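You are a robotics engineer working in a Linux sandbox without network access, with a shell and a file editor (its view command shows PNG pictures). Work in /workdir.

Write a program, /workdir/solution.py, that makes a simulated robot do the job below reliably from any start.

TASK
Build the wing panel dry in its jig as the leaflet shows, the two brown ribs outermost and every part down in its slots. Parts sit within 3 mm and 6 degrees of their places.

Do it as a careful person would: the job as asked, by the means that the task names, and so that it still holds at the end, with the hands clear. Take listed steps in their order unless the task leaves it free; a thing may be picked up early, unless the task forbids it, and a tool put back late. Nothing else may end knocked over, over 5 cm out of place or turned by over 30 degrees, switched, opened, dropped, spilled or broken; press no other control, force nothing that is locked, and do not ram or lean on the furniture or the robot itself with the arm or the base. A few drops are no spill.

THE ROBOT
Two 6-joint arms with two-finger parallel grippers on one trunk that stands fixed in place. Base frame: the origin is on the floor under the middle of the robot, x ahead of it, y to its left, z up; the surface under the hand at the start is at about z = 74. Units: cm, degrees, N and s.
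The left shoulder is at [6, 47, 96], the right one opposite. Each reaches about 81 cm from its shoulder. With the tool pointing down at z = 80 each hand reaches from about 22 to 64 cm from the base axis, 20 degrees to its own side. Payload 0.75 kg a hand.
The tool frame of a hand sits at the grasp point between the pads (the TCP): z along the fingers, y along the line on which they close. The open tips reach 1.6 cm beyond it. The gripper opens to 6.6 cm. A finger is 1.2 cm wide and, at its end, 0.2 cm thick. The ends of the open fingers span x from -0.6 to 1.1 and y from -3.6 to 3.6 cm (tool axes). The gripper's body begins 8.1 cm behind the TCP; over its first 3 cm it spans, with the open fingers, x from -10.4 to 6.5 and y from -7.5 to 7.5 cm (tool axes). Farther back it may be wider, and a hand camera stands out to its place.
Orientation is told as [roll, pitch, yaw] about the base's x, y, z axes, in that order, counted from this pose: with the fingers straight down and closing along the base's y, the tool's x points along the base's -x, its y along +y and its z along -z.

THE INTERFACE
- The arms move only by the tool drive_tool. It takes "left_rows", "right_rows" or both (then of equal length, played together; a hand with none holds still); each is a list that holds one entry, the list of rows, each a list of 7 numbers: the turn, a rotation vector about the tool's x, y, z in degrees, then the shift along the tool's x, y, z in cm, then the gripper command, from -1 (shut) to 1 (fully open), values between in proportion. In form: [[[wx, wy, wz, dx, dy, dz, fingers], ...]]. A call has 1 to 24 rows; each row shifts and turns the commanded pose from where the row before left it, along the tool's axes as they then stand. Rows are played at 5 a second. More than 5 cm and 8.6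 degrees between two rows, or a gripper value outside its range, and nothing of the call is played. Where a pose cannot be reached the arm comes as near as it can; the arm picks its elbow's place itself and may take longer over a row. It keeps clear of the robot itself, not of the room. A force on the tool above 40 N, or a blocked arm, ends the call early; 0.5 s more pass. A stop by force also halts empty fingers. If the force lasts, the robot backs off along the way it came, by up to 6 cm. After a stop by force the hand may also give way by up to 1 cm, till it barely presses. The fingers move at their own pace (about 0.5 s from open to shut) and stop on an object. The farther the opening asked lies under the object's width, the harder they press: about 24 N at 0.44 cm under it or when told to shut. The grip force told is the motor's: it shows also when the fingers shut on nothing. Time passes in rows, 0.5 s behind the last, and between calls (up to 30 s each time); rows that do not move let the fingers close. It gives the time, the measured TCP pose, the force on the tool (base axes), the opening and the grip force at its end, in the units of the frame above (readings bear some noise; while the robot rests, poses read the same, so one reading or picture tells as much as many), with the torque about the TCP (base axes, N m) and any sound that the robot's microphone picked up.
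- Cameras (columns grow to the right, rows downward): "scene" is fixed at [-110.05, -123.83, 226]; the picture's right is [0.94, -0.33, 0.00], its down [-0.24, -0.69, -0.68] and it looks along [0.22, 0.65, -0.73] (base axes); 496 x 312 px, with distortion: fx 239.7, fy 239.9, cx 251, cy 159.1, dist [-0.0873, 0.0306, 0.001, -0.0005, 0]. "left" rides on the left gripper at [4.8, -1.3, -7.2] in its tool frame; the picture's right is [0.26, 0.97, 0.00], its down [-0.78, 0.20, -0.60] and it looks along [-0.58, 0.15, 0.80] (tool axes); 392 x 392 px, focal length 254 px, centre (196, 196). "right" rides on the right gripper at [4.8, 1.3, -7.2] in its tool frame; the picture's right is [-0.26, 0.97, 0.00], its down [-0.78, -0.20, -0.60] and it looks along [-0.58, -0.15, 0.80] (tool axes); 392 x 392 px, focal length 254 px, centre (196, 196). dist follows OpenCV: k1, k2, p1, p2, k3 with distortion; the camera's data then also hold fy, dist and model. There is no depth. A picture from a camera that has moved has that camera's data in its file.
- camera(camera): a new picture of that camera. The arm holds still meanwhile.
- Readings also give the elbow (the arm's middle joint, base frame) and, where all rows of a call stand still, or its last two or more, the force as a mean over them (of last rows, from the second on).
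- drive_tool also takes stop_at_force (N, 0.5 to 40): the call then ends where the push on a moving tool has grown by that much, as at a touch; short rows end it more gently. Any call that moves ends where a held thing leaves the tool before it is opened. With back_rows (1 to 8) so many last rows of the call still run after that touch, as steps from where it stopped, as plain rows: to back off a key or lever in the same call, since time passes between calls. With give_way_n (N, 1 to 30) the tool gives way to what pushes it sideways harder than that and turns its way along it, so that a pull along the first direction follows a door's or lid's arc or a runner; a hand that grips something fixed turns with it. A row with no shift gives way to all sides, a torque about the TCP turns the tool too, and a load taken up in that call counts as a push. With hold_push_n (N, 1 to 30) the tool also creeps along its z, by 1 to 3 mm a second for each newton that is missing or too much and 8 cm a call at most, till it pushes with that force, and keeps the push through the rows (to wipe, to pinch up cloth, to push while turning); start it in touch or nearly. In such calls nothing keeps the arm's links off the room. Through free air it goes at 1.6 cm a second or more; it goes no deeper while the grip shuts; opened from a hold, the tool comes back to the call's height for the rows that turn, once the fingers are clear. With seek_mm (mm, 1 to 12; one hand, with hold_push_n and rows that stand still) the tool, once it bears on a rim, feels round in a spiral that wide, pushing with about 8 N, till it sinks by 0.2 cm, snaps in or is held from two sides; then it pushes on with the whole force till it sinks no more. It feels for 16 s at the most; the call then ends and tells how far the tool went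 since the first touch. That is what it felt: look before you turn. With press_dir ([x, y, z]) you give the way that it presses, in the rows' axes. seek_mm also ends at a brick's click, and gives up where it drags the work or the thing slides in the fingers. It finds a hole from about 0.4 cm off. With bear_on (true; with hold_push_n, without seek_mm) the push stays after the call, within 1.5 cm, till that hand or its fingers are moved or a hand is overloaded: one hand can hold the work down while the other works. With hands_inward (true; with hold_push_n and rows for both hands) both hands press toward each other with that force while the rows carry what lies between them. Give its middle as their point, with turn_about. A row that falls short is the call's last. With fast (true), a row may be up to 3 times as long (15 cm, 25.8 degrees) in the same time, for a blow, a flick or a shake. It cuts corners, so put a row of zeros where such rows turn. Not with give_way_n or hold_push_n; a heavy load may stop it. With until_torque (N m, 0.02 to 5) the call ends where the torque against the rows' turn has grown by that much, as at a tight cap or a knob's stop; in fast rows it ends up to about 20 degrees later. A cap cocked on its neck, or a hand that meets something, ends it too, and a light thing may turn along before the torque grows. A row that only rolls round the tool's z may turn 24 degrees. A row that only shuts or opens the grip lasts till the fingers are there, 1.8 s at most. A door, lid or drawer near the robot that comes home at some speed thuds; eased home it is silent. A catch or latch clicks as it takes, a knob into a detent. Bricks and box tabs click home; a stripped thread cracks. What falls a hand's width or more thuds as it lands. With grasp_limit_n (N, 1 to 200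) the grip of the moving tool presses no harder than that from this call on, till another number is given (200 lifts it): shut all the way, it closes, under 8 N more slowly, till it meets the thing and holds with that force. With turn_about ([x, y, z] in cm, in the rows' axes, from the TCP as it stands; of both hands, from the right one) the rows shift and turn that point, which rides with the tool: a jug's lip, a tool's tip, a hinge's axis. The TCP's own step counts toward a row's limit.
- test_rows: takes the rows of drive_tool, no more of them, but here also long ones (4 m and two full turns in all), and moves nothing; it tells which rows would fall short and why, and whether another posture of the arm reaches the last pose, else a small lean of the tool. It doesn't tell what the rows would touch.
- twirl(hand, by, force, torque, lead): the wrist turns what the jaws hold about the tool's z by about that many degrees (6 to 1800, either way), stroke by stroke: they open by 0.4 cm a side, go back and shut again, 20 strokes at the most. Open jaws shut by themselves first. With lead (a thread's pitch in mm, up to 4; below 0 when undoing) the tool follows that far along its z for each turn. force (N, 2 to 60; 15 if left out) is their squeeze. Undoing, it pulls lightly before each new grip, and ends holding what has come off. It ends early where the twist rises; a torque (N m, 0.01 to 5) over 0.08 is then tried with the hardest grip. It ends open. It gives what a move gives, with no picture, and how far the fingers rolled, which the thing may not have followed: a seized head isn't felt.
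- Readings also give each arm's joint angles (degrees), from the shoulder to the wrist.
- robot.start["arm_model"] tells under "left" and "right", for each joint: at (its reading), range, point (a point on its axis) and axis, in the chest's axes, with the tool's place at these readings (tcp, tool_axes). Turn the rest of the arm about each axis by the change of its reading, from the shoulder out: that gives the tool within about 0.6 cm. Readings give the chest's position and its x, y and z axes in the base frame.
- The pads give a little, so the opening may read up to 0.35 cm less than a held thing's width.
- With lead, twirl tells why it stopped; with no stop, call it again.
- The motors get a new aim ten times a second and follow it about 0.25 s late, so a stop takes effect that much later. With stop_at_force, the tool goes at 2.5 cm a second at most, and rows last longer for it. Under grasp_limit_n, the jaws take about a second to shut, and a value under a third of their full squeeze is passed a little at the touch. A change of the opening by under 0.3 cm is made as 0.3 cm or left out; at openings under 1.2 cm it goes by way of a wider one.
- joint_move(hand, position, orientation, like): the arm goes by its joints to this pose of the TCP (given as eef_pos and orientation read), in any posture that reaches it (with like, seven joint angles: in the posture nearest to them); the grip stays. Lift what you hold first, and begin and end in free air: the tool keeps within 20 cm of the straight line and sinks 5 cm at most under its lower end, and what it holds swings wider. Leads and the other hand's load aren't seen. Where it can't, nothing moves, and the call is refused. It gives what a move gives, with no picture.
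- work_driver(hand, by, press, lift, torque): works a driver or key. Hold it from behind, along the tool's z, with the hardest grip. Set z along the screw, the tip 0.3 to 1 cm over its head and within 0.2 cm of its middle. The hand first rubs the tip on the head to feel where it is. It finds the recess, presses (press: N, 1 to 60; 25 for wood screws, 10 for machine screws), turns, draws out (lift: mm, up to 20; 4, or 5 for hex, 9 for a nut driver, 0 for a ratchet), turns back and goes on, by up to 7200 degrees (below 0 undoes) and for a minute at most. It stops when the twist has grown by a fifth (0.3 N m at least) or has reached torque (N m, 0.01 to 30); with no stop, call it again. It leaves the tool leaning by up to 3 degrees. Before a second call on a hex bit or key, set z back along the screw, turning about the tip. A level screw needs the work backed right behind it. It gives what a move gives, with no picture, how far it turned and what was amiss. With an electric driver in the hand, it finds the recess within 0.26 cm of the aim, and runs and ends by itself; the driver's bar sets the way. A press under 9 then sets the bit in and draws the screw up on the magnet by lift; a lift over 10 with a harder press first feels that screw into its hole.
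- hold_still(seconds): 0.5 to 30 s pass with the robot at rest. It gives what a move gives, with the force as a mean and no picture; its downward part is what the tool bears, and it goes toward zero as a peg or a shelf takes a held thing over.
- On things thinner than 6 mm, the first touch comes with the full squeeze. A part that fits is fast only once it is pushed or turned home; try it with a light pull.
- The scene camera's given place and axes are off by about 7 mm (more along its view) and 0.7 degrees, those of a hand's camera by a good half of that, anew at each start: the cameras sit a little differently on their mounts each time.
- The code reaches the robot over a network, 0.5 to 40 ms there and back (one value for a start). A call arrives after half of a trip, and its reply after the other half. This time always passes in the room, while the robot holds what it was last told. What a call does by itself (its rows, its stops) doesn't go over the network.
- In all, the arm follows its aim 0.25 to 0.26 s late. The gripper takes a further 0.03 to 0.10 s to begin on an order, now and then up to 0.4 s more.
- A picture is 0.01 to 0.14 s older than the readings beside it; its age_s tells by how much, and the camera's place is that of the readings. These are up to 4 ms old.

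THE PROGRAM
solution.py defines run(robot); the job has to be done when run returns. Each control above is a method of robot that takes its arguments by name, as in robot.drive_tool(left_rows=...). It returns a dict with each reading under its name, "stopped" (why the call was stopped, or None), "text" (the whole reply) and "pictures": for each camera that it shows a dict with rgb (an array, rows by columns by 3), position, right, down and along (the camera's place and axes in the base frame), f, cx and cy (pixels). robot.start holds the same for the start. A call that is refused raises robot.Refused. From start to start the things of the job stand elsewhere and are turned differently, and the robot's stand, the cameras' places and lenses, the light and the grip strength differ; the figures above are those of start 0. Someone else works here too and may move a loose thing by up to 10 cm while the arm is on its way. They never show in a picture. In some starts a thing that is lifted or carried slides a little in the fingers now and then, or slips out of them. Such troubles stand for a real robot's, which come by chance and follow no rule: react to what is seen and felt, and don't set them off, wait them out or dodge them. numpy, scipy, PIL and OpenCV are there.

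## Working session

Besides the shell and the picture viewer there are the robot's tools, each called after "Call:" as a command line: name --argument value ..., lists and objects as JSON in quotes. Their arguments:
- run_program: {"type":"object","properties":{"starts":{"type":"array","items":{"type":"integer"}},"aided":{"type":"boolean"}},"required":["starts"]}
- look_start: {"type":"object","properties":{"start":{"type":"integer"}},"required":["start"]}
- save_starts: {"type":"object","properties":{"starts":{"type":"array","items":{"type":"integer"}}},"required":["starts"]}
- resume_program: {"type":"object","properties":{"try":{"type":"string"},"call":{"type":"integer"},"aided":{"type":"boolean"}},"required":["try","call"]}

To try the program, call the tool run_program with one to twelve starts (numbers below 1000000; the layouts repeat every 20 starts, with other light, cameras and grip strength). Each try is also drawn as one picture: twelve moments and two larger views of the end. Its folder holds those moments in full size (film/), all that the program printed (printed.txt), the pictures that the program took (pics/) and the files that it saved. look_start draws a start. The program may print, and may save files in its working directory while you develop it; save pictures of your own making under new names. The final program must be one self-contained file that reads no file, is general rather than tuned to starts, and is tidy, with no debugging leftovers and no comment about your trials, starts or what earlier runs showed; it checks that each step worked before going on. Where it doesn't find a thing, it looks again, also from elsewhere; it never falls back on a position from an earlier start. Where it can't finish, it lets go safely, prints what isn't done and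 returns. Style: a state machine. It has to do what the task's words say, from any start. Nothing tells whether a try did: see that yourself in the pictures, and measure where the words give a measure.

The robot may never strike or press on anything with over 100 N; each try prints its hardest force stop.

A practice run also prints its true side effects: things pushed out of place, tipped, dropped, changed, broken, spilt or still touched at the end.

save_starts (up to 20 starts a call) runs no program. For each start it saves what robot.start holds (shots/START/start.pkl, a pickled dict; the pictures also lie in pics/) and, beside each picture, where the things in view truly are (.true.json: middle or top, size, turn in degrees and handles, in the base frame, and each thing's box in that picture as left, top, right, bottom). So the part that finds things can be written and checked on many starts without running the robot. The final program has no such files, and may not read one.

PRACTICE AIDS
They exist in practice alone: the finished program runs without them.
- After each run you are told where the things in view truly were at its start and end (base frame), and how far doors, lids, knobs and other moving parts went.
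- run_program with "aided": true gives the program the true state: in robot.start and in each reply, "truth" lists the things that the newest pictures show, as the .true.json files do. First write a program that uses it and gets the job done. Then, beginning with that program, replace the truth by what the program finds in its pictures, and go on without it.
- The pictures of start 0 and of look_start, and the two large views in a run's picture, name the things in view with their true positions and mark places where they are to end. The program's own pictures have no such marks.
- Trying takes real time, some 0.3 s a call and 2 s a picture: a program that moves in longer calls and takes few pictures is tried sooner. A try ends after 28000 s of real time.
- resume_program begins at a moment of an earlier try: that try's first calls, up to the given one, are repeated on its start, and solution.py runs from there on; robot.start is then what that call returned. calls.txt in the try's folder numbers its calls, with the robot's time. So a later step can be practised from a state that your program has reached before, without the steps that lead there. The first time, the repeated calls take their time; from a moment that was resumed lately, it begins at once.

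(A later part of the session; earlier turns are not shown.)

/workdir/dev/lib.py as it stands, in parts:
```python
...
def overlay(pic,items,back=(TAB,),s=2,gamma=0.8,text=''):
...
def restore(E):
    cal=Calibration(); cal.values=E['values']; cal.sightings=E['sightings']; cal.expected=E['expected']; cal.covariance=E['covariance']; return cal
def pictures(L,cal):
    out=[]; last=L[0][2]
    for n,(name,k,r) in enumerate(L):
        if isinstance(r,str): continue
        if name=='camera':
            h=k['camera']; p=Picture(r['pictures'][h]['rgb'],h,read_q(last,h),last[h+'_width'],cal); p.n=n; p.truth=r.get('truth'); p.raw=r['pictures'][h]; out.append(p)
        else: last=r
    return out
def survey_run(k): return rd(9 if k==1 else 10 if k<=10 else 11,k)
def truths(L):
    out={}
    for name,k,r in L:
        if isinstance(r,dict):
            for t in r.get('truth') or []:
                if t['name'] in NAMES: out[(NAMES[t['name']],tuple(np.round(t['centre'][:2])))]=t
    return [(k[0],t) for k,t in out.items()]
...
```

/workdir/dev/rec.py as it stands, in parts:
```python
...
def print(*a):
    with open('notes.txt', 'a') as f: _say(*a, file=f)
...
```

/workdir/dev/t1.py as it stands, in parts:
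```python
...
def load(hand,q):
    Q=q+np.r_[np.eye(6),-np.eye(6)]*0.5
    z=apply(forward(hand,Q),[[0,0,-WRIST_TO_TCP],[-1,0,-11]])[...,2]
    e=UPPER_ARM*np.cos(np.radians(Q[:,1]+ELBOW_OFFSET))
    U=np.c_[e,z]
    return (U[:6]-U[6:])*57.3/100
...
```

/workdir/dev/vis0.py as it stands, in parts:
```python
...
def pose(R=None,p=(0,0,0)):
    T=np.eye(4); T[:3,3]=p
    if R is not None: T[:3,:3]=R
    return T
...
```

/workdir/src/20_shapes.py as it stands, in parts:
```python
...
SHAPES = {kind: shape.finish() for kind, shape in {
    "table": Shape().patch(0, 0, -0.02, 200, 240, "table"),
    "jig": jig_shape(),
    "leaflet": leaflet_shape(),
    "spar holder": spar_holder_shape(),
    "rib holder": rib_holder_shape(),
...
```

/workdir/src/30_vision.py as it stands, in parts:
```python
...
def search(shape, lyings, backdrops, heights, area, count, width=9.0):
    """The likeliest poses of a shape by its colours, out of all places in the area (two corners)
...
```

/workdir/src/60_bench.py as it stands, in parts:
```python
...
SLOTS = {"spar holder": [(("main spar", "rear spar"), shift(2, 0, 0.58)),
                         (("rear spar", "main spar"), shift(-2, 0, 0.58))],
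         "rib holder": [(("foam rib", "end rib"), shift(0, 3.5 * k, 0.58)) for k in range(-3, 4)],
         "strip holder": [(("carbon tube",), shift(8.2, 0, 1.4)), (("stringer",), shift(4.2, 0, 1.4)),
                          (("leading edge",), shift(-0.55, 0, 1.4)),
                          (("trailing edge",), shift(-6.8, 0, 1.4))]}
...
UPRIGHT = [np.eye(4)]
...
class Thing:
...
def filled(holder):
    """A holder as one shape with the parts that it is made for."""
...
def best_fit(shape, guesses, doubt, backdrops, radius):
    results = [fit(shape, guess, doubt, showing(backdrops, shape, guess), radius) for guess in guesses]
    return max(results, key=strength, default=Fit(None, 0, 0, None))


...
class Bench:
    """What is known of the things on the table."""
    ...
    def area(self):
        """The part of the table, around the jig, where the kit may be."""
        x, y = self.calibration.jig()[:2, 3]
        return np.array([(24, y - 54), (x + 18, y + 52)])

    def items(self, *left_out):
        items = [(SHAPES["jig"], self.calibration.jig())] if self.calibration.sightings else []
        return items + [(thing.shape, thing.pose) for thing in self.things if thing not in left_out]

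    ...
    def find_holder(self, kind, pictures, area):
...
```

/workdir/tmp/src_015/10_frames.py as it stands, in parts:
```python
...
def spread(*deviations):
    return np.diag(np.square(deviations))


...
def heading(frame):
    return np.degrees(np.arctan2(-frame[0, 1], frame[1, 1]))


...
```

```bash
cd /workdir; head -c 29000 src/90_builder.py
```

```text
# ---------------------------------------------------------------- the state machine

FREE_ENDED = ("carbon tube", "stringer")
TIP_POINT = FINGERTIP[None, :3, 3]


def grid(xs, ys, z, step):
    x, y = np.meshgrid(np.arange(xs[0], xs[1] + 0.1, step), np.arange(ys[0], ys[1] + 0.1, step))
    return np.c_[x.ravel(), y.ravel(), np.full(x.size, z)]


def seat_pose(thing, seat):
    """The pose in a seat that is nearest to the part's own."""
    turned = thing.kind in REVERSIBLE and thing.pose[:3, 1] @ seat[:3, 1] < 0
    return seat @ HALF_TURN if turned else seat


def seat_error(thing, seat):
    """How far a part's corners lie from where they belong. As no part can sink below its seat,
    that counts for nothing; a shift that nothing stops counts more."""
    corners = thing.shape.vertices
    if thing.kind == "carbon tube":
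        corners = corners * [0, 1, 0] + thing.shape.centre
    errors = (apply(thing.pose, corners) - apply(seat_pose(thing, seat), corners)) @ seat[:3, :3]
    errors[:, 2] -= min(errors[:, 2].mean(), 0)
    return np.abs(errors * [1, 1.8 if thing.kind in FREE_ENDED else 1, 1]).max()


def is_gripped(grip):
    return max(grip.width - 0.35, 0.06) < grip.arm.width < grip.width + 0.3


class Builder:
    """Each state is a method that returns the next state."""

    PATIENCE, TOLERANCE, NEARLY = 12, 0.3, 1.1

    def __init__(self, robot):
        self.calibration = Calibration()
        self.bench = Bench(self.calibration)
        self.arms = {hand: Arm(robot, hand, self.calibration) for hand in HANDS}
        self.step = self.plan = self.thing = self.target = self.seat = None
        self.grip = self.next_grip = self.pressure = self.interrupted = self.reason = None
        self.held, self.areas, self.troubles, self.insertions = False, [], 0, 0

    def run(self):
        state = self.start
        while state:
            try:
                state = state()
            except Interrupted as interruption:
                if state != self.recover:
                    self.interrupted = state
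                state = self.trouble(str(interruption), self.recover)

    # Moving

    def other(self, arm):
        return self.arms["left" if arm.hand == "right" else "right"]

    def holds(self, arm):
        return self.held and arm is self.grip.arm

    def load_points(self, arm, step=1.5):
        """Points on the part in the hand, in the tool's axes."""
        if not self.holds(arm):
            return np.zeros((0, 3))
        return apply(inverse(self.grip.frame), self.thing.shape.outline(step))

    def moving_points(self, arm):
        return np.r_[hand_points(arm.opening), self.load_points(arm)]

    def obstacle(self, arm):
        other = self.other(arm)
        return np.r_[arm_points(other, other.joints), apply(other.tool, self.load_points(other))]

    def relief(self):
        return self.bench.relief(self.thing if self.held else None)

    def resting_joints(self, arm):
        return arm.solve(shift(34, 56 * SIDE[arm.hand], 102) @ DOWN)

    def travel(self, arm, joints):
        path = route(arm, arm.joints, joints, self.relief(), self.moving_points(arm), self.obstacle(arm))
        if path is None:
            raise Interrupted("there is no free way")
        arm.follow(path)

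    def park(self, arm):
        if np.abs(arm.joints - self.resting_joints(arm)).max() > 10:
            self.travel(arm, self.resting_joints(arm))

    def above(self, arm, tool):
        """The frame over a place of work from which the hand is free to travel."""
        gap = self.relief().travel_gap(tool, self.moving_points(arm))
        return shift(z=np.clip(0.7 - gap, 2.5, 6)) @ tool

    def go_above(self, arm, tool):
        self.park(self.other(arm))
        self.travel(arm, arm.solve(self.above(arm, tool)))

    def close_on(self, grip, backward, room):
        """Comes at the part against the backward direction and shuts the fingers on it. They
        touch down where the room under them is small. Gives the grip as it came about."""
        arm, tool = grip.arm, self.thing.pose @ grip.frame
        tips = apply(FINGERTIP, [[0, -2, 0], [0, 2, 0]])
        corners = apply(self.thing.pose, self.thing.shape.vertices) - apply(tool, TIP_POINT)
        ready = shift(*backward * min((corners @ backward).max() + 0.5, 3.5)) @ tool
        arm.grip(grip.width + PICK_PLAY)
        arm.line(ready)
        arm.settle(ready, tips, 0.15)
        if room < 0.35:
            arm.line(shift(z=-room - 0.25) @ tool, pace=0.6, touching=True)
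        else:
            arm.line(tool, pace=0.6)
            arm.settle(tool, tips, 0.1, 3)
        arm.grip(0)
        if not is_gripped(grip):
            raise Interrupted(f"the fingers missed the {self.thing.kind}")
        return grip._replace(frame=grip.frame @ from_twist(twist_between(tool, arm.tool) * [1, 0, 1, 0, 1, 0]))

    def lower(self, goal, allowance):
        """Lowers the part to a frame, and feels about for the way if it stays too high."""
        arm, thing = self.grip.arm, self.thing
        about = (shift(*apply(goal @ inverse(self.grip.frame), thing.shape.centre))
                 @ turn("z", heading(self.calibration.jig())))
        sway = [1, thing.kind not in FREE_ENDED, 0, 0, 0, np.degrees(1 / max(thing.length / 2, 6))]
        ways = np.zeros((6, 6))
        ways[:, [0, 1, 5]] = (1, 1, 0), (-1, -1, 0), (1, -1, 0), (-1, 1, 0), (0, 0, 1), (0, 0, -1)
        arm.line(goal, pace=0.6, touching=True)
        if arm.miss(goal, TIP_POINT)[0, 2] < allowance:
            return True
        for aside in from_twist(np.concatenate([ways * sway * reach for reach in (0.15, 0.25, 0.35)])):
            arm.line(about @ aside @ inverse(about) @ goal, pace=0.3, touching=True)
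            if arm.miss(goal, TIP_POINT)[0, 2] < allowance:
                arm.line(goal, pace=0.3, touching=True)
                return True
        return False

    # Seeing

    def picture(self, arm):
        picture, other = arm.picture(), self.other(arm)
        picture.intruders = hand_items(other.tool, other.width)
        return picture

    def look(self, arm, points, distances, worth):
        """Takes a picture from where it is worth most, and tells how well it shows each point."""
        relief, obstacle = self.relief(), self.obstacle(arm)
        arm.opening = FULL_OPENING
        joints, shown = viewpoints(arm, points, distances, relief, obstacle)
        if len(joints):
            values = worth(joints, shown) * (1 - np.abs(joints - arm.joints).max(1) / 1500)
            for k in np.argsort(-values)[:8]:
                path = route(arm, arm.joints, joints[k], relief, hand_points(FULL_OPENING), obstacle)
                if path is not None:
                    arm.follow(path)
                    return self.picture(arm), shown[k]
        raise Interrupted("there is no place to look from")

    def look_at_part(self, arm, distances):
        """A picture of the whole of the part at work, with both its ends."""
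        points = apply(self.thing.pose, self.thing.shape.outline(2.5))
        ends = norm(points - self.thing.middle) > 0.4 * self.thing.length
        return self.look(arm, points, distances, lambda _, shown: shown.mean(1) + shown[:, ends].min(1))[0]

    def witness(self):
        """A picture of the part at work from the other hand, if that can get to see it."""
        try:
            return [self.look_at_part(self.other(self.grip.arm), (16, 42))]
        except Interrupted:
            return []

    def locate(self, thing, pictures, near, far):
        """Fits a part near its expected pose; with more freedom only if that fits clearly better.
        Both ways are given as guesses, their covariance and the pixels to search."""
        backdrops = self.bench.backdrops(pictures, thing)
        near, far = (best_fit(thing.shape, guesses, doubt, backdrops, radius)
                     for guesses, doubt, radius in (near, far))
        return far if far.score > 1.1 * near.score + 0.01 else near

    def sight(self, grip):
        """Measures the part from the hand that is about to grip it; tells whether it is there."""
        guesses, to_part = [self.thing.pose], adjoint(grip.frame @ FINGERTIP)
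        result = self.locate(self.thing, [self.picture(grip.arm)],
                             (guesses, carried(spread(0.25, 0.25, 0.15, 1, 1, 1), to_part), 18),
                             (guesses, carried(spread(0.6, 0.6, 0.2, 3, 2, 3), to_part), 36))
        if is_match(result):
            self.thing.pose = result.pose
        return is_match(result)

    def measure_grip(self, witnessed):
        """Measures how the part lies in the fingers; tells whether that worked."""
        arm, frame, width = self.grip
        if not is_gripped(self.grip):
            raise Interrupted(f"the {self.thing.kind} has left the fingers")
        self.thing.pose = arm.tool @ inverse(frame)
        pictures = [self.picture(arm)] + (self.witness() if witnessed else [])
        guesses, to_part = [self.thing.pose], adjoint(frame @ FINGERTIP)
        roll = 4 if width > 2.5 or self.target is None else 0.8
        result = self.locate(self.thing, pictures,
                             (guesses, carried(spread(0.2, 0.04, 0.2, roll, 2, 0.4), to_part), 25),
                             (guesses, carried(spread(0.9, 0.05, 0.6, 2 * roll, 9, 0.4), to_part), 50))
        if is_match(result):
            self.thing.pose, self.grip = result.pose, self.grip._replace(frame=inverse(result.pose) @ arm.tool)
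        return is_match(result)

    def locate_put_down(self, thing, place, pictures):
        return self.locate(thing, pictures, ([place], spread(0.15, 0.15, 0.15, 1, 1, 0.7), 10),
                           ([place, thing.pose], spread(0.4, 0.5, 0.7, 5, 6, 2), 25))

    # Keeping track

    def free_seats(self, step):
        return [seat for seat in step.seats if all(thing.seat is not seat for thing in self.bench.things)]

    def plan_pressure(self, thing, seat):
        """Prepares to press a part home, if it is nearly there; tells whether that is worth a try."""
        seat = self.calibration.jig() @ seat
        if thing.presses >= 3 or seat_error(thing, seat) > self.NEARLY:
            return False
        thing.presses += 1
        self.thing = thing
        self.pressure = pressing(thing, seat_pose(thing, seat), list(self.arms.values()),
                                 self.bench.relief(thing))
        return self.pressure is not None

    def trouble(self, reason, state):
        """Goes on with the state, unless too much has gone wrong since a part was last seated."""
        self.troubles, self.reason = self.troubles + 1, reason
        if self.troubles > self.PATIENCE + 6:
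            return self.report
        return self.give_up if self.troubles > self.PATIENCE and state != self.recover else state

    def lose(self, fallen):
        """Forgets where the part at work is, and has it searched for around there."""
        if self.thing in self.bench.things:
            self.bench.things.remove(self.thing)
        if fallen:
            self.bench.fallen.add(self.thing.kind)
        self.areas = [np.clip(self.thing.middle[:2] + [[-reach], [reach]], *self.bench.area())
                      for reach in (13, 21)]
        return self.trouble(f"the {self.thing.kind} is not where it was", self.survey)

    # States

    def start(self):
        for arm in self.arms.values():
            arm.jump(self.resting_joints(arm))
        return self.find_jig

    def find_jig(self):
        self.calibration.forget()
        points = grid((42, 64), (-38, 22), TABLE_Z, 5)
        unseen = np.ones(len(points))
        for _ in range(5):
            picture, shown = self.look(self.arms["right"], points, (35, 50), lambda _, s: s @ unseen)
            if self.bench.find_jig(picture):
                return self.calibrate
            unseen *= 1 - 0.7 * shown
        return self.trouble("the jig was not found", self.find_jig)

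    def calibrate(self):
        spots = grid((-10, 10), (-18, 18), RAIL_Z, 4)
        ends = np.abs(spots[:, 1]) > 11
        for hand, arm in self.arms.items():
            def worth(joints, shown):
                news = (np.linalg.slogdet(self.calibration.doubt(hand, joints))[1]
                        - np.linalg.slogdet(self.calibration.picture_noise(hand, joints))[1])
                return news * np.minimum(1, shown[:, ends].mean(1) / 0.35) ** 2

            for _ in range(12):
                if self.calibration.count(hand) < 7:
                    points = apply(self.calibration.jig(), spots)
                    self.bench.learn_from(self.look(arm, points, (18, 32), worth)[0])
            self.park(arm)
            if self.calibration.count(hand) < 6:
                return self.trouble("the jig was not seen often enough", self.find_jig)
        return self.survey

    def survey(self):
        """Looks around the place where a part went missing, else over the whole table."""
        everywhere = not self.areas
        area = self.bench.area() if everywhere else self.areas.pop(0)
        points = grid(*area.T, TABLE_Z + 1, 4)
        if self.plan is None:
            points = points[~self.bench.on_jig(points)]
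        need, pictures = np.full(len(points), 1.6 if everywhere else 2.4), []
        for hand, arm in self.arms.items():
            mine = points[:, 1] * SIDE[hand] > -1
            for _ in range(5 if everywhere else 3):
                if need[mine].sum() < 0.15 * len(points):
                    break
                self.park(self.other(arm))
                picture, shown = self.look(arm, points[mine], (22, 36),
                                           lambda _, shown: np.minimum(shown, need[mine]).sum(1))
                need[mine] = np.maximum(need[mine] - shown, 0)
                pictures.append(picture)
        self.bench.review(pictures, area)
        return self.choose

    def choose(self):
        self.step = next((step for step in STEPS if self.free_seats(step)), None)
        if self.step is None:
            return self.check
        kind, free_seats = self.step.kind, self.free_seats(self.step)
        loose = [thing for thing in self.bench.things if thing.kind == kind and thing.seat is None]
        if len(loose) < len(free_seats) and self.troubles < 4 or not loose:
            if self.troubles > 1:
                self.bench.fallen.add(kind)
            return self.trouble(f"a {kind} was not found", self.survey)
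        in_the_way = [thing for thing in loose if self.bench.on_jig(thing.middle)]
        self.plan = min((Plan(thing, free_seats, list(self.arms.values()), self.bench, 0.7 * self.troubles)
                         for thing in in_the_way or loose), key=lambda plan: plan.cost)
        self.thing, self.grip, self.areas = self.plan.thing, self.plan.grip, []
        if not np.isfinite(self.plan.cost):
            return self.lose(False)
        return self.approach if self.thing.examined else self.examine

    def examine(self):
        """Sees a long or fallen part whole, to be sure of its ends and of how it lies."""
        arm, thing = self.grip.arm, self.thing
        self.park(self.other(arm))
        pictures = [self.look_at_part(arm, (18, 30)) for _ in range(2 + (thing.kind in self.bench.fallen))]
        reach = min(0.4 * thing.length, 11)
        result = self.bench.match(thing.kind, self.bench.backdrops(pictures, thing),
                                  thing.middle[:2] + [[-reach], [reach]], [thing.pose])
        if not is_match(result, SURE):
            return self.lose(False)
        thing.pose, thing.examined = result.pose, True
        return self.choose

    def approach(self):
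        self.grip.arm.opening = FULL_OPENING
        self.go_above(self.grip.arm, self.thing.pose @ self.grip.frame)
        return self.pick if self.sight(self.grip) else self.lose(False)

    def pick(self):
        arm, tool = self.grip.arm, self.thing.pose @ self.grip.frame
        backward = np.cross(tool[:3, 1], np.cross([0, 0, 1], tool[:3, 1]))
        relief = self.bench.relief(self.thing)
        room = relief.gap(relief.exact, tool, both_fingers(FINGER_POINTS, self.grip.width + PUT_PLAY))
        self.grip = self.close_on(self.grip, backward / norm(backward), room)
        self.held, self.insertions, self.thing.presses = True, 0, 0
        arm.line(self.above(arm, arm.tool), touching=True)
        return self.carry

    def carry(self):
        seating = self.insertions < 4 and self.troubles <= self.PATIENCE
        self.target, self.seat = self.plan.destination(self.grip, seating)
        if self.target is None:
            return self.hold_out
        self.go_above(self.grip.arm, self.target @ self.grip.frame)
        return self.aim

    def hold_out(self):
        """Brings the part to where the other hand can take it."""
        arm = self.grip.arm
        self.insertions += 1
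        pose, self.next_grip = self.plan.meeting(self.grip)
        self.park(self.other(arm))
        self.travel(arm, arm.solve(pose @ self.grip.frame))
        if not self.measure_grip(True):
            return self.carry
        moved = np.abs(twist_between(pose, self.thing.pose)) > [0.7] * 3 + [8] * 3
        return self.carry if moved.any() else self.take_over

    def take_over(self):
        giving, (arm, frame, _) = self.grip, self.next_grip
        arm.opening = FULL_OPENING
        self.travel(arm, arm.solve(self.thing.pose @ frame @ shift(z=-STANDOFF)))
        if not self.sight(self.next_grip):
            return self.carry
        self.grip = self.close_on(self.next_grip, -(self.thing.pose @ frame)[:3, 2], np.inf)
        self.insertions = 0
        giving.arm.grip(giving.width + PICK_PLAY)
        giving.arm.line(giving.arm.tool @ shift(z=-STANDOFF))
        return self.carry

    def aim(self):
        """Measures the part in the fingers, and makes sure that its destination still holds."""
        seating = self.seat is not None
        if not self.measure_grip(seating) and seating:
            self.insertions += 1
            return self.carry
        if self.insertions < 4 and not np.array_equal(self.plan.destination(self.grip, seating)[0],
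                                                      self.target) and seating:
            self.insertions += 0.5
            return self.carry
        return self.insert

    def insert(self):
        arm, tool = self.grip.arm, self.target @ self.grip.frame
        points, tailward = self.load_points(arm, 3.0), self.calibration.jig()[:3, 0]
        way_in = self.step.way_in if self.seat is not None else [(0, 1.3)]
        entry, *goals = [shift(*aside * tailward + [0, 0, height]) @ tool
                         for aside, height in [*way_in, (0, -0.3)]]
        arm.line(shift(z=0.5) @ entry)
        arm.settle(shift(z=0.5) @ entry, points, 0.15, 2)
        arm.line(entry, pace=0.6)
        arm.settle(entry, points, 0.1)
        for goal in goals:
            if not self.lower(goal, 0.65 if goal is goals[-1] else 0.35) and self.insertions < 6:
                self.insertions += 1
                arm.line(self.above(arm, tool), touching=True)
                return self.carry
        return self.release

    def release(self):
        arm = self.grip.arm
        self.thing.pose, self.held = arm.tool @ inverse(self.grip.frame), False
        arm.grip(max(self.grip.width + 0.6, 1.3))
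        arm.line(self.above(arm, arm.tool))
        return self.inspect if self.troubles <= self.PATIENCE else self.give_up

    def inspect(self):
        arm, thing, resting = self.grip.arm, self.thing, self.seat is None
        arm.grip(FULL_OPENING)
        place = self.target if resting else seat_pose(thing, self.calibration.jig() @ self.seat)
        pictures = [self.picture(arm)] + ([] if resting else [self.picture(self.other(arm))])
        for second_look in (False, True):
            if second_look:
                self.park(self.other(arm))
                pictures = pictures[:1] + [self.look_at_part(arm, (14, 26)) for _ in range(2)]
            result = self.locate_put_down(thing, place, pictures)
            if is_match(result):
                thing.pose = result.pose
                if resting:
                    return self.choose if self.insertions < 4 else self.trouble(
                        f"the {thing.kind} did not go into its slots", self.choose)
                if seat_error(thing, place) < self.TOLERANCE:
                    thing.seat, self.troubles = self.seat, 0
                    self.bench.fallen.discard(thing.kind)
                    return self.choose
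        if not is_match(result):
            return self.lose(True)
        if self.plan_pressure(thing, self.seat):
            return self.press
        return self.trouble(f"the {thing.kind} is not down in its slots", self.choose)

    def press(self):
        """Sets the shut fingertips on a part, and draws it into its seat."""
        arm, tool, way = self.pressure
        self.grip, arm.opening = Grip(arm, None, 0.0), 0.0
        self.go_above(arm, tool)
        arm.line(shift(z=0.6) @ tool)
        arm.settle(shift(z=0.6) @ tool, TIP_POINT, 0.1)
        arm.line(shift(z=-0.3) @ tool, pace=0.6, touching=True)
        beyond = 0 if self.thing.kind in FREE_ENDED else 0.25
        slide = way[:2] * (1 + beyond / (norm(way[:2]) + 0.1))
        goal, lead = shift(*slide) @ arm.tool, np.zeros(3)
        for _ in range(3):
            step = np.r_[-arm.miss(goal, TIP_POINT)[0, :2], 0] + [0, 0, min(way[2], 0) - lead[2]]
            leads = lead + np.linspace(0.2, 1, 5)[:, None] * step
            arm.glide(arm.solve(shift(*leads.T) @ shift(z=-0.3) @ tool), touching=True)
            lead = leads[-1]
            if norm(arm.miss(goal, TIP_POINT)[0, :2]) < 0.07:
                break
        arm.line(self.above(arm, arm.tool), touching=True)
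        return self.inspect if self.thing.seat is None else self.check

    def check(self):
        """Looks the whole panel over, and presses home what has shifted."""
        pictures, points = [], apply(self.calibration.jig(), grid((-10, 10), (-16, 16), 4, 4))
        for arm in self.arms.values():
            self.park(self.other(arm))
            need = np.ones(len(points))
            for _ in range(2):
                picture, shown = self.look(arm, points, (18, 30), lambda _, shown: shown @ need)
                need *= 1 - 0.8 * shown
                pictures.append(picture)
                self.bench.learn_from(picture)
        shifted = []
        for thing in [thing for thing in self.bench.things if thing.seat is not None]:
            place = seat_pose(thing, self.calibration.jig() @ thing.seat)
            result = self.locate_put_down(thing, place, pictures)
            if is_match(result, SURE):
                thing.pose = result.pose
                shifted += [thing] * int(seat_error(thing, place) > 1.25 * self.TOLERANCE)
        if any(self.plan_pressure(thing, thing.seat) for thing in shifted):
            return self.press
        for thing in shifted:
            thing.seat, self.reason = None, f"the {thing.kind} does not stay in its place"
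        return self.finish

    def recover(self):
        """Brings the hands apart and up into free air, and goes on by what they hold."""
        dropped = self.held and not is_gripped(self.grip)
        if dropped:
            self.thing.pose, self.held = self.grip.arm.tool @ inverse(self.grip.frame), False
        if "force" in self.reason and self.interrupted not in (self.pick, self.take_over, self.insert,
                                                               self.release, self.press):
            self.bench.clutter = min(self.bench.clutter + 2, 12)
        for arm in sorted(self.arms.values(), key=self.holds):
            if not self.holds(arm) and arm.opening < FULL_OPENING:
                arm.grip(min(max(arm.width + 0.8, 1.3), FULL_OPENING))
            if not self.holds(arm) and distance_to(self.obstacle(arm), arm.tool, self.moving_points(arm)) < 3:
                arm.line(arm.tool @ shift(z=-STANDOFF), touching=True)
            if self.relief().travel_gap(arm.tool, self.moving_points(arm)) < 1.5:
                arm.line(self.above(arm, arm.tool), touching=True)
            if not arm.in_step:
                arm.jump(arm.slack())
        if self.held:
            return self.carry
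        if self.troubles > self.PATIENCE:
            return self.give_up
        if self.interrupted in (self.pick, self.carry, self.hold_out, self.take_over, self.aim, self.insert):
            return self.lose(True)
        if self.interrupted in (self.release, self.press):
            return self.inspect if self.thing.seat is None else self.check
        return self.choose if self.interrupted in (self.examine, self.approach) else self.interrupted

    def give_up(self):
        return self.carry if self.held else self.finish

    def finish(self):
        for arm in self.arms.values():
            arm.opening = FULL_OPENING
            self.park(arm)
        return self.report

    def report(self):
        left = [f"{step.kind} ({len(self.free_seats(step))})" for step in STEPS if self.free_seats(step)]
        if left:
            print(f"Not done, since {self.reason}. Not in place: {', '.join(left)}.")
        else:
            print("The wing panel is built.")


def run(robot):
    Builder(robot).run()
```

```bash
cd /workdir; tail -c +29001 src/90_builder.py; cat dev/rec.py dev/watch.py dev/lib.py dev/t_find.py dev/t_plan.py
```

```text
# ---- development only
import pickle as _pickle, time as _time, traceback as _tb
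_say = print
def print(*a):
    with open('notes.txt', 'a') as f: _say(*a, file=f)
class _Recorder:
    def __init__(s, robot):
        s.r = robot; s.start = robot.start; s.Refused = robot.Refused; s.n = 0; s.clock = 0
        s.f = open('log.pkl', 'wb'); _pickle.dump(('start', {}, robot.start), s.f)
    def __getattr__(s, name):
        def call(**k):
            try: r = getattr(s.r, name)(**k)
            except s.Refused as e:
                _pickle.dump((name, k, str(e)), s.f); print('REFUSED', name, e); raise
            s.n += 1; s.clock = r.get('clock', s.clock)
            _pickle.dump((name, k, r), s.f); s.f.flush()
            if r.get('stopped'): print('  STOPPED', s.n, r['stopped'])
            return r
        return call
_plain_run = run
def run(robot):
    rec = _Recorder(robot); b = Builder(rec); np.set_printoptions(suppress=True, precision=2, linewidth=200)
    if 'watch' in globals(): watch(b, rec)
    try: b.run()
    except Exception: print(_tb.format_exc()); _say(_tb.format_exc()[-700:])
    _say('seated', sum(t.seat is not None for t in b.bench.things), 'troubles', open('notes.txt').read().count('TROUBLE'), b.reason, 'calls', rec.n, 'clock', rec.clock, 'cpu', round(_time.process_time()))
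    _pickle.dump(dict(values=b.calibration.values, sightings=b.calibration.sightings, expected=b.calibration.expected, covariance=b.calibration.covariance,
                      things=[(t.kind, t.pose) for t in b.bench.things], bare=b.bench.bare.astype(np.float16)), open('end.pkl', 'wb'))


def watch(b, rec):
    g = globals(); snaps = []
    def wrap(cls, name, after):
        plain = getattr(cls, name)
        def w(s, *a, **k):
            r = plain(s, *a, **k); after(s, r, *a, **k); return r
        w.__name__ = name; setattr(cls, name, w)
    def attitude(t): return f'{t.middle} up {t.pose[2,:3]} heading {heading(t.pose):.0f}'
    def state(name):
        plain = getattr(Builder, name)
        def w(s, *a):
            t, p = s.thing, s.grip
            print(f'[{rec.n}] {name}' + (f' {t.kind} {p.arm.hand} cost {s.plan.cost:.1f} lean {np.degrees(np.arccos(-p.frame[2,2])):.0f} at {(p.frame@FINGERTIP)[:3,3]} {attitude(t)}' if name == 'approach' else
                  f' {t.kind} {s.pressure[0].hand} way {s.pressure[2]} z {s.pressure[1][:3,2]}' if name == 'press' else ''))
            snaps.append(dict(n=rec.n, state=name, values=s.calibration.values.copy(), things=[(x.kind, x.pose.copy(), None if x.seat is None else x.seat.copy(), x.examined) for x in s.bench.things],
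                              index=s.bench.things.index(t) if t in s.bench.things else None, hand=p and p.arm.hand, grasp=p.frame if s.held else None, width=p and p.width, target=s.target, seat=s.seat,
                              arms={h: (a.trim.copy(), a.command.copy(), a.opening) for h, a in s.arms.items()}, areas=list(s.areas), fallen=set(s.bench.fallen), bare=s.bench.bare.astype(np.float16) if name == 'survey' else None))
            _pickle.dump(snaps, open('snaps.pkl', 'wb'))
            before = set(s.bench.things)
            try: r = plain(s, *a)
            except Interrupted as e: print('   INTERRUPTED', e); raise
            if name == 'pick': print('   width', round(p.arm.width, 2), 'grasp', twist_between(p.frame @ FINGERTIP, s.grip.frame @ FINGERTIP))
            if name in ('aim', 'hold_out'): print('   in hand', twist_between(p.frame @ FINGERTIP, s.grip.frame @ FINGERTIP), 'width', round(p.arm.width, 2))
            if name == 'inspect': print('  ', 'SEAT' if s.seat is not None else 'rest', s.target[:3, 3], 'OK' if t.seat is not None else '')
            if name == 'examine': print('   examined', t.kind, attitude(t))
            if name == 'survey':
                print('   missing', {k: s.bench.missing(k) for k in KIT if s.bench.missing(k)})
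                for x in s.bench.things:
                    if before and x not in before: print('   found', x.kind, attitude(x))
            return r
        w.__name__ = name; setattr(Builder, name, w)
    for name in ('find_jig calibrate survey examine approach pick carry hold_out take_over aim insert release inspect recover finish press check give_up').split(): state(name)
    wrap(Builder, 'trouble', lambda s, r, reason, state: print('   TROUBLE', s.troubles, reason))
    def located(s, r, thing, pictures, near, far):
        if r.count: print('   located', thing.kind, round(float(r.score), 2), r.count, twist_between(near[0][0], r.pose), 'max', np.abs(apply(r.pose, thing.shape.vertices) - apply(near[0][0], thing.shape.vertices)).max(0))
    wrap(Builder, 'locate', located)
    for name in ('match_standing', 'match_fallen'):
        wrap(Bench, name, lambda s, r, kind, *a, name=name: s.fallen and r.count and print('  ', name, kind, round(float(r.score), 2), r.count, apply(r.pose, SHAPES[kind].centre), r.pose[2, :3]))
    def moved(s, r, goals, touching=False):
        if snaps and snaps[-1]['state'] in ('pick', 'insert', 'take_over', 'press'):
            goal = s.calibration.tool(s.hand, goals[-1]); t = twist_between(goal @ FINGERTIP, s.tool @ FINGERTIP)
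            print(f'     {rec.n} z {(goal@FINGERTIP)[2,3]:.2f} miss', goal[:3, :3] @ t[:3], goal[:3, :3] @ t[3:])
    wrap(Arm, 'glide', moved)
    if 'meddle' in g: meddle(b, rec)
import sys,glob,pickle,json,time
sys.path[:0]=['/workdir']
from tools import sheet,zoom,plot
for f in sorted(glob.glob('/workdir/src/*.py')): exec(compile(open(f).read(),f,'exec'))
np.set_printoptions(suppress=True,precision=2,linewidth=200)
NAMES={'main spar':'main spar','rear spar':'rear spar','end rib':'end rib','foam core rib':'foam rib','servo mount':'servo mount','carbon tube':'carbon tube','spruce stringer':'stringer','leading edge strip':'leading edge','trailing edge strip':'trailing edge','spar holder':'spar holder','rib holder':'rib holder','strip holder':'strip holder'}
def read_q(r,h):
    T=shift(*r[h+'_eef_pos']); T[:3,:3]=Rotation.from_euler('xyz',r[h+'_orientation'],degrees=True).as_matrix()
    return backward(h,T@DOWN)
TAB=(SHAPES['table'],shift(50,0,74))
def overlay(pic,items,back=(TAB,),s=2,gamma=0.8,text=''):
    im=cv2.resize((255*(pic.rgb[:,:,::-1]/255)**gamma).astype(np.uint8),None,fx=s,fy=s,interpolation=cv2.INTER_CUBIC)
    for k,(sh,T) in enumerate(items):
        d=Drawing(pic,list(back)+[x for j,x in enumerate(items) if j!=k])
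        P=d.visible_edges(sh,T)[0]
        for u in (project(P)+0.5)*s-0.5: cv2.circle(im,tuple(np.round(u*16).astype(int)),int(6*s),[(0,0,255),(0,255,0),(255,0,255),(0,255,255)][k%4],-1,cv2.LINE_AA,4)
    m=cv2.resize(pic.hidden().astype(np.uint8),None,fx=s,fy=s,interpolation=cv2.INTER_NEAREST)
    cv2.drawContours(im,cv2.findContours(m,cv2.RETR_LIST,cv2.CHAIN_APPROX_NONE)[0],-1,(255,120,0),1)
    cv2.putText(im,text,(5,15),0,0.5,(0,255,255),1)
    return im
def rd(run,start=None):
    d=sorted(glob.glob(f'/workdir/runs/{run:03d}_start{"*" if start is None else start}'))[0]; f=open(d+'/log.pkl','rb'); L=[]
    while True:
        try: L.append(pickle.load(f))
        except (EOFError,pickle.UnpicklingError): break
    try: E=pickle.load(open(d+'/end.pkl','rb'))
    except Exception: E=None
    return L,E
def restore(E):
    cal=Calibration(); cal.values=E['values']; cal.sightings=E['sightings']; cal.expected=E['expected']; cal.covariance=E['covariance']; return cal
def pictures(L,cal):
    out=[]; last=L[0][2]
    for n,(name,k,r) in enumerate(L):
        if isinstance(r,str): continue
        if name=='camera':
            h=k['camera']; p=Picture(r['pictures'][h]['rgb'],h,read_q(last,h),last[h+'_width'],cal); p.n=n; p.truth=r.get('truth'); p.raw=r['pictures'][h]; out.append(p)
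        else: last=r
    return out
def survey_run(k): return rd(9 if k==1 else 10 if k<=10 else 11,k)
def truths(L):
    out={}
    for name,k,r in L:
        if isinstance(r,dict):
            for t in r.get('truth') or []:
                if t['name'] in NAMES: out[(NAMES[t['name']],tuple(np.round(t['centre'][:2])))]=t
    return [(k[0],t) for k,t in out.items()]
def compare(things,T):
    rows=[]
    for th in things:
        c=apply(th.pose,th.shape.centre); cand=[t for k,t in T if k==th.kind]
        if not cand: rows.append((th.kind,c,None,None,None)); continue
        t=min(cand,key=lambda t:norm(np.array(t['centre'])-c)); dy=heading(th.pose)-t['yaw']-90-(90 if th.kind=='strip holder' else 0)*0
        rows.append((th.kind,c,np.array(t['centre']),dy,t))
    A=np.array([r[1][:2] for r in rows if r[2] is not None]); B=np.array([r[2][:2] for r in rows if r[2] is not None])
    if not len(A): return []
    w=np.ones(len(A)); J=np.zeros((len(A),2,3)); J[:,0,0]=J[:,1,1]=1; J[:,0,2]=-A[:,1]/57.3; J[:,1,2]=(A[:,0]-50)/57.3
    for _ in range(10):
        x=np.linalg.solve(np.einsum('n,nij,nik->jk',w,J,J)+1e-3*np.eye(3),np.einsum('n,nij,ni->j',w,J,B-A)); w=1/(1+(norm(B-A-J@x)/0.15)**2)
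    out=[]
    for kind,c,tc,dy,t in rows:
        if tc is None: out.append((kind,None,None)); continue
        e=c+[x[0]-c[1]*x[2]/57.3,x[1]+(c[0]-50)*x[2]/57.3,0]-tc
        per=90 if kind=='strip holder' else 180 if kind in('main spar','rear spar','carbon tube','stringer','spar holder','rib holder','strip holder') else 360
        out.append((kind,e,(dy+x[2]+per/2)%per-per/2))
    return out

def show(back,sh,T,s=3,rot=True):
    P,_,n,*c=back.visible_edges(sh,T); px=project(P)
    if not len(P): return np.zeros((10,10,3),np.uint8)
    lk,off,best=find_steps(back.picture.rgb,px,n,*c,3)
    w=(best*np.exp(-0.5*(off/0.8)**2)).max(1)
    im=cv2.resize((255*(back.picture.rgb[:,:,::-1]/255)**0.7).astype(np.uint8),None,fx=s,fy=s,interpolation=cv2.INTER_CUBIC)
    md=cv2.resize((255*(back.with_shape(sh,T).image()[:,:,::-1]/255)**0.7).astype(np.uint8),None,fx=s,fy=s,interpolation=cv2.INTER_NEAREST)
    for u,v in zip((px+0.5)*s-0.5,w): cv2.circle(md,tuple(np.round(u).astype(int)),2,(0,int(255*min(1,2*v)),int(255*min(1,2-2*v))),-1)
    lo=(np.clip(px.min(0)-10,0,391)*s).astype(int); hi=(np.clip(px.max(0)+10,0,391)*s).astype(int); w=np.s_[lo[1]:hi[1],lo[0]:hi[0]]
    return np.vstack([im[w],md[w]]) if hi[0]-lo[0]>hi[1]-lo[1] or not rot else np.rot90(np.hstack([im[w],md[w]]),-1).copy()

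def moment(run,start,state,n):
    """bench, pictures and the thing at the state that began at call n; poses as after that state"""
    L,E=rd(run,start); d=glob.glob(f'/workdir/runs/{run:03d}_start{start}')[0]; S=pickle.load(open(d+'/snaps.pkl','rb'))
    j=[i for i,s in enumerate(S) if s['n']==n and s['state']==state][0]; s=S[j]; nx=S[min(j+1,len(S)-1)]
    cal=restore(E); cal.values=s['values']; b=Bench(cal); b.things=[Thing(t[0],t[1]) for t in s['things']]
    P=[p for p in pictures(L,cal) if n<p.n<=(nx['n'] if nx is not s else 10**6)]
    for p in P:
        last=[r for nm,k,r in L[:p.n] if nm!='camera' and not isinstance(r,str)][-1]; o='left' if p.hand=='right' else 'right'
        p.intruders=hand_items(cal.tool(o,read_q(last,o)),last[o+'_width']); p.last=last
    th=b.things[s['index']] if s['index'] is not None else None
    if th and s['grasp'] is not None and P: th.pose=cal.tool(s['hand'],read_q(P[0].last,s['hand']))@inverse(nx['grasp'] if nx['grasp'] is not None else s['grasp'])
    elif th and len(nx['things'])==len(s['things']): th.pose=nx['things'][s['index']][1]
    return b,P,th,s
def dots(back,sh,T,s=2,gamma=0.6,box=None):
    P,_,n,*c=back.visible_edges(sh,T); px=project(P)
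    im=cv2.resize((255*(back.picture.rgb[:,:,::-1]/255)**gamma).astype(np.uint8),None,fx=s,fy=s,interpolation=cv2.INTER_CUBIC)
    if len(P):
        lk,off,best=find_steps(back.picture.rgb,px,n,*c,3); w=(best*np.exp(-0.5*(off/0.8)**2)).max(1)
        for u,v in zip((px+0.5)*s-0.5,w): cv2.circle(im,tuple(np.round(u*16).astype(int)),14,(0,int(255*min(1,2*v)),int(255*min(1,2-2*v))),-1,cv2.LINE_AA,4)
    return im if box is None else im[box[1]*s:box[3]*s,box[0]*s:box[2]*s]

def joint_log(L):
    """(n, hand, start measured, commands[], end measured, reply) for drive calls"""
    cmd={}; last=L[0][2]; out=[]
    for n,(name,k,r) in enumerate(L):
        if isinstance(r,str) or name in('camera','start'): continue
        if name=='joint_move': cmd[k['hand']]=reading_to_frame(k['position'],k['orientation'])
        if name=='drive_tool':
            for h in HANDS:
                if h+'_rows' in k:
                    T=cmd[h]; Q=[backward(h,T)]
                    for row in k[h+'_rows'][0]: T=T@from_twist(np.round(row[3:6]+row[:3],2)); Q.append(backward(h,T))
                    cmd[h]=T if not r['stopped'] else forward(h,read_q(r,h)); out.append((n,h,read_q(last,h),np.array(Q),read_q(r,h),r))
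        last=r
    return out

class FakeRobot:
    class Refused(Exception): pass
    def __init__(s,start): s.start=start
def builder_at(run,start,state,n):
    """a Builder as it was when that state began"""
    L,E=rd(run,start); d=glob.glob(f'/workdir/runs/{run:03d}_start{start}')[0]; S=pickle.load(open(d+'/snaps.pkl','rb'))
    s=[s for s in S if s['n']==n and s['state']==state][0]
    last=[r for nm,k,r in L[:n+1] if nm!='camera' and not isinstance(r,str)][-1]
    B=Builder(FakeRobot(last)); cal=B.calibration; cal.values=s['values']; cal.sightings=E['sightings']; cal.expected=E['expected']; cal.covariance=E['covariance']
    B.bench.bare=E['bare'].astype(np.float32)
    for kind,pose,seat,ex in s['things']:
        t=Thing(kind,pose); t.examined=ex
        if seat is not None: t.seat=[x for st in STEPS for x in st.seats if np.allclose(x,seat)][0]
        B.bench.things.append(t)
    for h,a in B.arms.items(): a.trim,a.command,a.opening=s['arms'][h]; a.in_step=True
    B.step=next((st for st in STEPS if B.free_seats(st)),None); B.snap=s
    if s['index'] is not None: B.thing=B.bench.things[s['index']]
    B.bench.fallen=s.get('fallen',set()); B.areas=s.get('areas',[])
    if s['grasp'] is not None: B.held=True; B.grip=Grip(B.arms[s['hand']],s['grasp'],s.get('width'))
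    return B
from lib import *
for k in map(int,sys.argv[1:]):
    L,E=survey_run(k); cal=restore(E); P=pictures(L,cal)[-10:]; b=Bench(cal); t=time.time()
    b.review(P,b.area())
    out=[]
    for j,(th,c) in enumerate(zip(b.things,compare(b.things,truths(L)))):
        bad=c[1] is None or abs(c[1]).max()>0.3 or abs(c[2])>1.5
        if bad: out.append(f"BAD {th.kind[:7]}"+(f' {c[1]} {c[2]:.1f}' if c[1] is not None else ''))
    print(k,'; '.join(out),{kk:b.missing(kk) for kk in KIT if b.missing(kk)},round(time.time()-t))
    pickle.dump([(th.kind,th.pose) for th in b.things],open(f'tmp/things{k}.pkl','wb')); np.save(f'tmp/bare{k}.npy',b.bare)
from lib import *
class FakeArm:
    def __init__(s,hand,cal): s.hand=hand; s.calibration=cal
    def solve(s,t): return s.calibration.joints(s.hand,t)
for k in map(int,sys.argv[1:]):
    L,E=survey_run(k); cal=restore(E); b=Bench(cal); t=time.time(); arms=[FakeArm(h,cal) for h in HANDS]
    b.things=[Thing(a,c) for a,c in pickle.load(open(f'tmp/things{k}.pkl','rb'))]; b.bare=np.load(f'tmp/bare{k}.npy'); out=[]
    for step in STEPS:
        free=list(step.seats); out.append('| '+step.kind[:4])
        while free:
            loose=[x for x in b.things if x.kind==step.kind and x.seat is None]
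            if not loose: out.append('MISSING'); break
            th=min(loose,key=lambda x:x.middle[1])
            for _ in range(4):
                p=Plan(th,free,arms,b,0)
                if not np.isfinite(p.cost): out.append('NOPLAN'); seat=free[0]; th.pose=cal.jig()@seat; break
                G=p.grip; T,seat=p.destination(G,True)
                if T is None: out.append('HANDOVER'); G=p.meeting(G)[1]; T,seat=p.destination(G,True)
                th.pose=T; roll=np.degrees(np.arcsin(T[2,0]))
                out.append(f"{G.arm.hand[0]}{p.cost:.0f}"+('>' if seat is None else '')+(f'roll{roll:.0f}' if abs(roll)>2 else '')+(f'g{abs(np.degrees(np.arcsin(G.frame[0,2]))):.0f}' +f'y{(G.frame@FINGERTIP)[1,3]:.0f}z{T[2,3]:.1f}' if step.kind=='trailing edge' else ''))
                if seat is not None: break
            else: out.append('LOOP'); seat=free[0]
            th.seat=seat; free=[s for s in free if s is not seat]
    print(k,cal.jig()[:2,3].round(),' '.join(out).replace('> ','>'),round(time.time()-t))
```

```bash
cd /workdir; (OMP_NUM_THREADS=1 timeout 560 python3 -u dev/t_plan.py 0 12 8 3 1 2 > tmp/p1 2>&1 &) ; cat > dev/t_h.py <<'E'
from lib import *
for k in map(int,sys.argv[1:]):
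    L,E=survey_run(k); cal=restore(E); P=pictures(L,cal)[-10:]; b=Bench(cal)
    T=truths(L)
    for kind in SLOTS:
        print(k,kind,[(t['centre'],t['yaw']) for kk,t in T if kk==kind])
        backdrops=b.backdrops(P); doubt=spread(0.4,0.6,0.05,0.1,0.1,2)
        for shape in (filled(kind),SHAPES[kind]):
            g=search(shape,UPRIGHT,backdrops,[0],b.area(),4)
            for x in g:
                r=best_fit(shape,[x],doubt,backdrops,12); print('   ',x[:2,3],round(heading(x)),round(float(r.score),2),r.count,r.pose[:2,3] if r.count else '')
        print(b.find_holder(kind,P,b.area()),[t.kind for t in b.things])
E
OMP_NUM_THREADS=1 python3 dev/t_h.py 9 17; sleep 100; cat tmp/p1
```

```text
9 spar holder [([30.3, -1.9, 74.8], -91.0)]
    [26.64 -2.68] 0 0.07 973 [25.41 -1.99]
    [24.   -3.67] 14 0.03 950 [24.   -2.69]
    [24.   -2.02] 14 0.03 943 [24.17 -2.55]
    [26.64 -3.34] -5 0.04 1034 [26.   -1.77]
    [25.98 -4.33] -145 0.05 349 [24.88 -2.98]
    [24.   -2.35] -30 0.05 520 [25.46 -1.24]
    [30.93 -1.69] 180 0.33 561 [30.93 -1.97]
    [27.63 -2.02] -12 0.1 558 [28.96 -1.77]
True ['main spar', 'spar holder']
9 rib holder [([62.0, 33.3, 74.7], -90.0)]
    [62.61 33.62] 0 0.39 3455 [62.69 33.51]
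    [62.94 33.62] 177 0.24 3650 [62.7 33.5]
    [62.28 40.55] -3 0.28 3107 [62.64 40.5 ]
    [61.95 33.29] -6 0.39 3452 [62.69 33.51]
    [62.94 33.29] 180 0.25 1148 [62.74 33.52]
    [62.28 33.95] 3 0.25 1155 [62.74 33.52]
    [62.94 32.63] -174 0.25 1152 [62.73 33.52]
    [61.95 32.3 ] 0 0.25 1158 [62.73 33.52]
True ['main spar', 'spar holder', 'foam rib', 'end rib', 'foam rib', 'foam rib', 'end rib', 'foam rib', 'foam rib', 'rib holder']
9 strip holder [([46.8, -37.1, 75.0], -110.0)]
    [ 47.76 -37.33] 71 0.47 2295 [ 47.45 -37.12]
    [ 48.09 -37.33] 66 0.47 2294 [ 47.45 -37.12]
    [ 47.1  -37.66] -109 0.11 2419 [ 47.46 -37.17]
    [ 39.18 -34.03] 68 0.24 2482 [ 37.62 -33.45]
    [ 47.43 -37.  ] 68 0.2 1307 [ 47.46 -37.15]
    [ 47.43 -36.67] 73 0.22 1302 [ 47.44 -37.15]
    [ 47.43 -37.33] -112 0.18 1352 [ 47.46 -37.16]
    [ 47.1 -37. ] -118 0.18 1349 [ 47.46 -37.18]
True ['main spar', 'spar holder', 'foam rib', 'end rib', 'foam rib', 'foam rib', 'end rib', 'foam rib', 'foam rib', 'rib holder', 'carbon tube', 'stringer', 'leading edge', 'trailing edge', 'strip holder']
17 spar holder [([36.2, -5.9, 74.8], -85.0)]
    [36.54 -6.01] 5 0.48 1440 [36.42 -6.07]
    [27.3  -5.68] 0 0.07 1143 [27.33 -5.57]
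    [27.3  -7.99] 0 0.07 1202 [27.31 -7.68]
    [26.64 -5.68] 180 0.08 1114 [27.3  -6.07]
    [26.97 -7.33] 0 0.15 538 [27.31 -7.21]
    [26.97 -0.4 ] 0 0.19 502 [27.32  0.98]
    [ 27.3  -12.61] 180 0.15 592 [ 27.28 -11.97]
    [26.31 -4.36] 6 0.16 490 [27.32 -3.78]
True ['main spar', 'rear spar', 'spar holder']
17 rib holder [([61.0, 26.3, 74.7], -84.0)]
    [24.   -9.64] -3 0.06 1667 [23.87 -9.68]
    [24.   -7.99] -3 0.05 1730 [23.87 -7.83]
    [61.29 26.  ] 6 0.37 3011 [61.22 26.12]
    [24.    1.91] -177 0.05 1993 [23.95  2.49]
    [ 24.   -11.95] -3 0.11 712 [ 23.86 -12.8 ]
    [24.   -7.33] -3 0.1 671 [23.9  -9.04]
    [ 24.   -15.25] -3 0.13 699 [ 23.84 -16.56]
    [24.   -2.05] -3 0.1 734 [23.93 -2.07]
False ['main spar', 'rear spar', 'spar holder']
17 strip holder [([52.1, -42.4, 75.0], -85.0)]
    [ 52.05 -42.64] 95 0.34 2457 [ 52.19 -42.72]
    [24.    3.89] -178 0.01 900 [24.01  5.07]
    [24.   -1.39] -175 0.01 836 [23.62 -2.5 ]
    [24.   -2.05] -168 0.01 839 [23.55 -3.74]
    [ 52.05 -42.64] -90 0.26 1306 [ 52.19 -42.76]
    [ 52.05 -42.64] 96 0.28 1302 [ 52.19 -42.77]
    [ 51.72 -42.97] 90 0.28 1301 [ 52.19 -42.77]
    [ 52.05 -42.97] -84 0.26 1298 [ 52.19 -42.76]
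True ['main spar', 'rear spar', 'spar holder', 'carbon tube', 'stringer', 'trailing edge', 'strip holder']
0 [57.  1.] | main l1 | rear l6 | end  l1 l6>r0 | foam l1 l2 l6>r1 l7>r2 l8>l3 | serv l1 l6>r1 | carb r1 | stri r7 | lead r2 | trai r20>g0y4z75.3 r14roll21g0y-12z77.3 9
12 [56. -3.] | main r1 | rear r3 | end  l1 l5>r0 | foam l1 l4 l5>r0 l6>r1 l7>r2 | serv l2 l6>r1 | carb r0 | stri r3 | lead r1 | trai r11roll21g0y-8z76.8 4
8 [56. -8.] | main r0 | rear r2 | end  l1 l5>r0 | foam l3 l6>r0 l6>r0 l6>r1 l7>r2 | serv r2 l8>r3 | carb r0 | stri r1 | lead r1 | trai r7roll14g0y-6z76.6 7
3 [ 56. -13.] | main r0 | rear r1 | end  l3 l5>r0 | foam l6>r0 l6>r0 l6>r0 l6>r1 l7>r2 | serv l6>r0 l6>r1 | carb r0 | stri r1 | lead r1 | trai r4roll7g0y-8z76.4 10
1 [ 51. -18.] | main r0 | rear r0 | end  l4 l5>r0 | foam l6>r0 l5>r0 l5>r0 l6>r0 l6>r0 | serv r1 l5>r0 | carb r0 | stri r0 | lead r1 | trai r1g0y-2z76.2 12
2 [51. -4.] | main r0 | rear r1 | end  l0 l5>r0 | foam l1 l2 l5>r0 l5>r0 l6>r1 | serv l1 l5>r0 | carb r0 | stri r1 | lead r2 | trai r8roll14g0y-8z76.6 10
```

```bash
cd /workdir; cat > dev/t_v.py <<'E'
from lib import *
k=int(sys.argv[1]); L,E=survey_run(k); cal=restore(E); P=pictures(L,cal)[-10:]
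b=Bench(cal); b.things=[Thing(a,c) for a,c in pickle.load(open(f'tmp/things{k}.pkl','rb'))]
ims=[overlay(p,b.items(),s=1,text=p.hand) for p in P]
cv2.imwrite('tmp/a.png',np.vstack([np.hstack(ims[:5]),np.hstack(ims[5:])]))
E
python3 dev/t_v.py 9; cp tmp/a.png tmp/b.png; python3 dev/t_v.py 17
```

```text
(no output)
```

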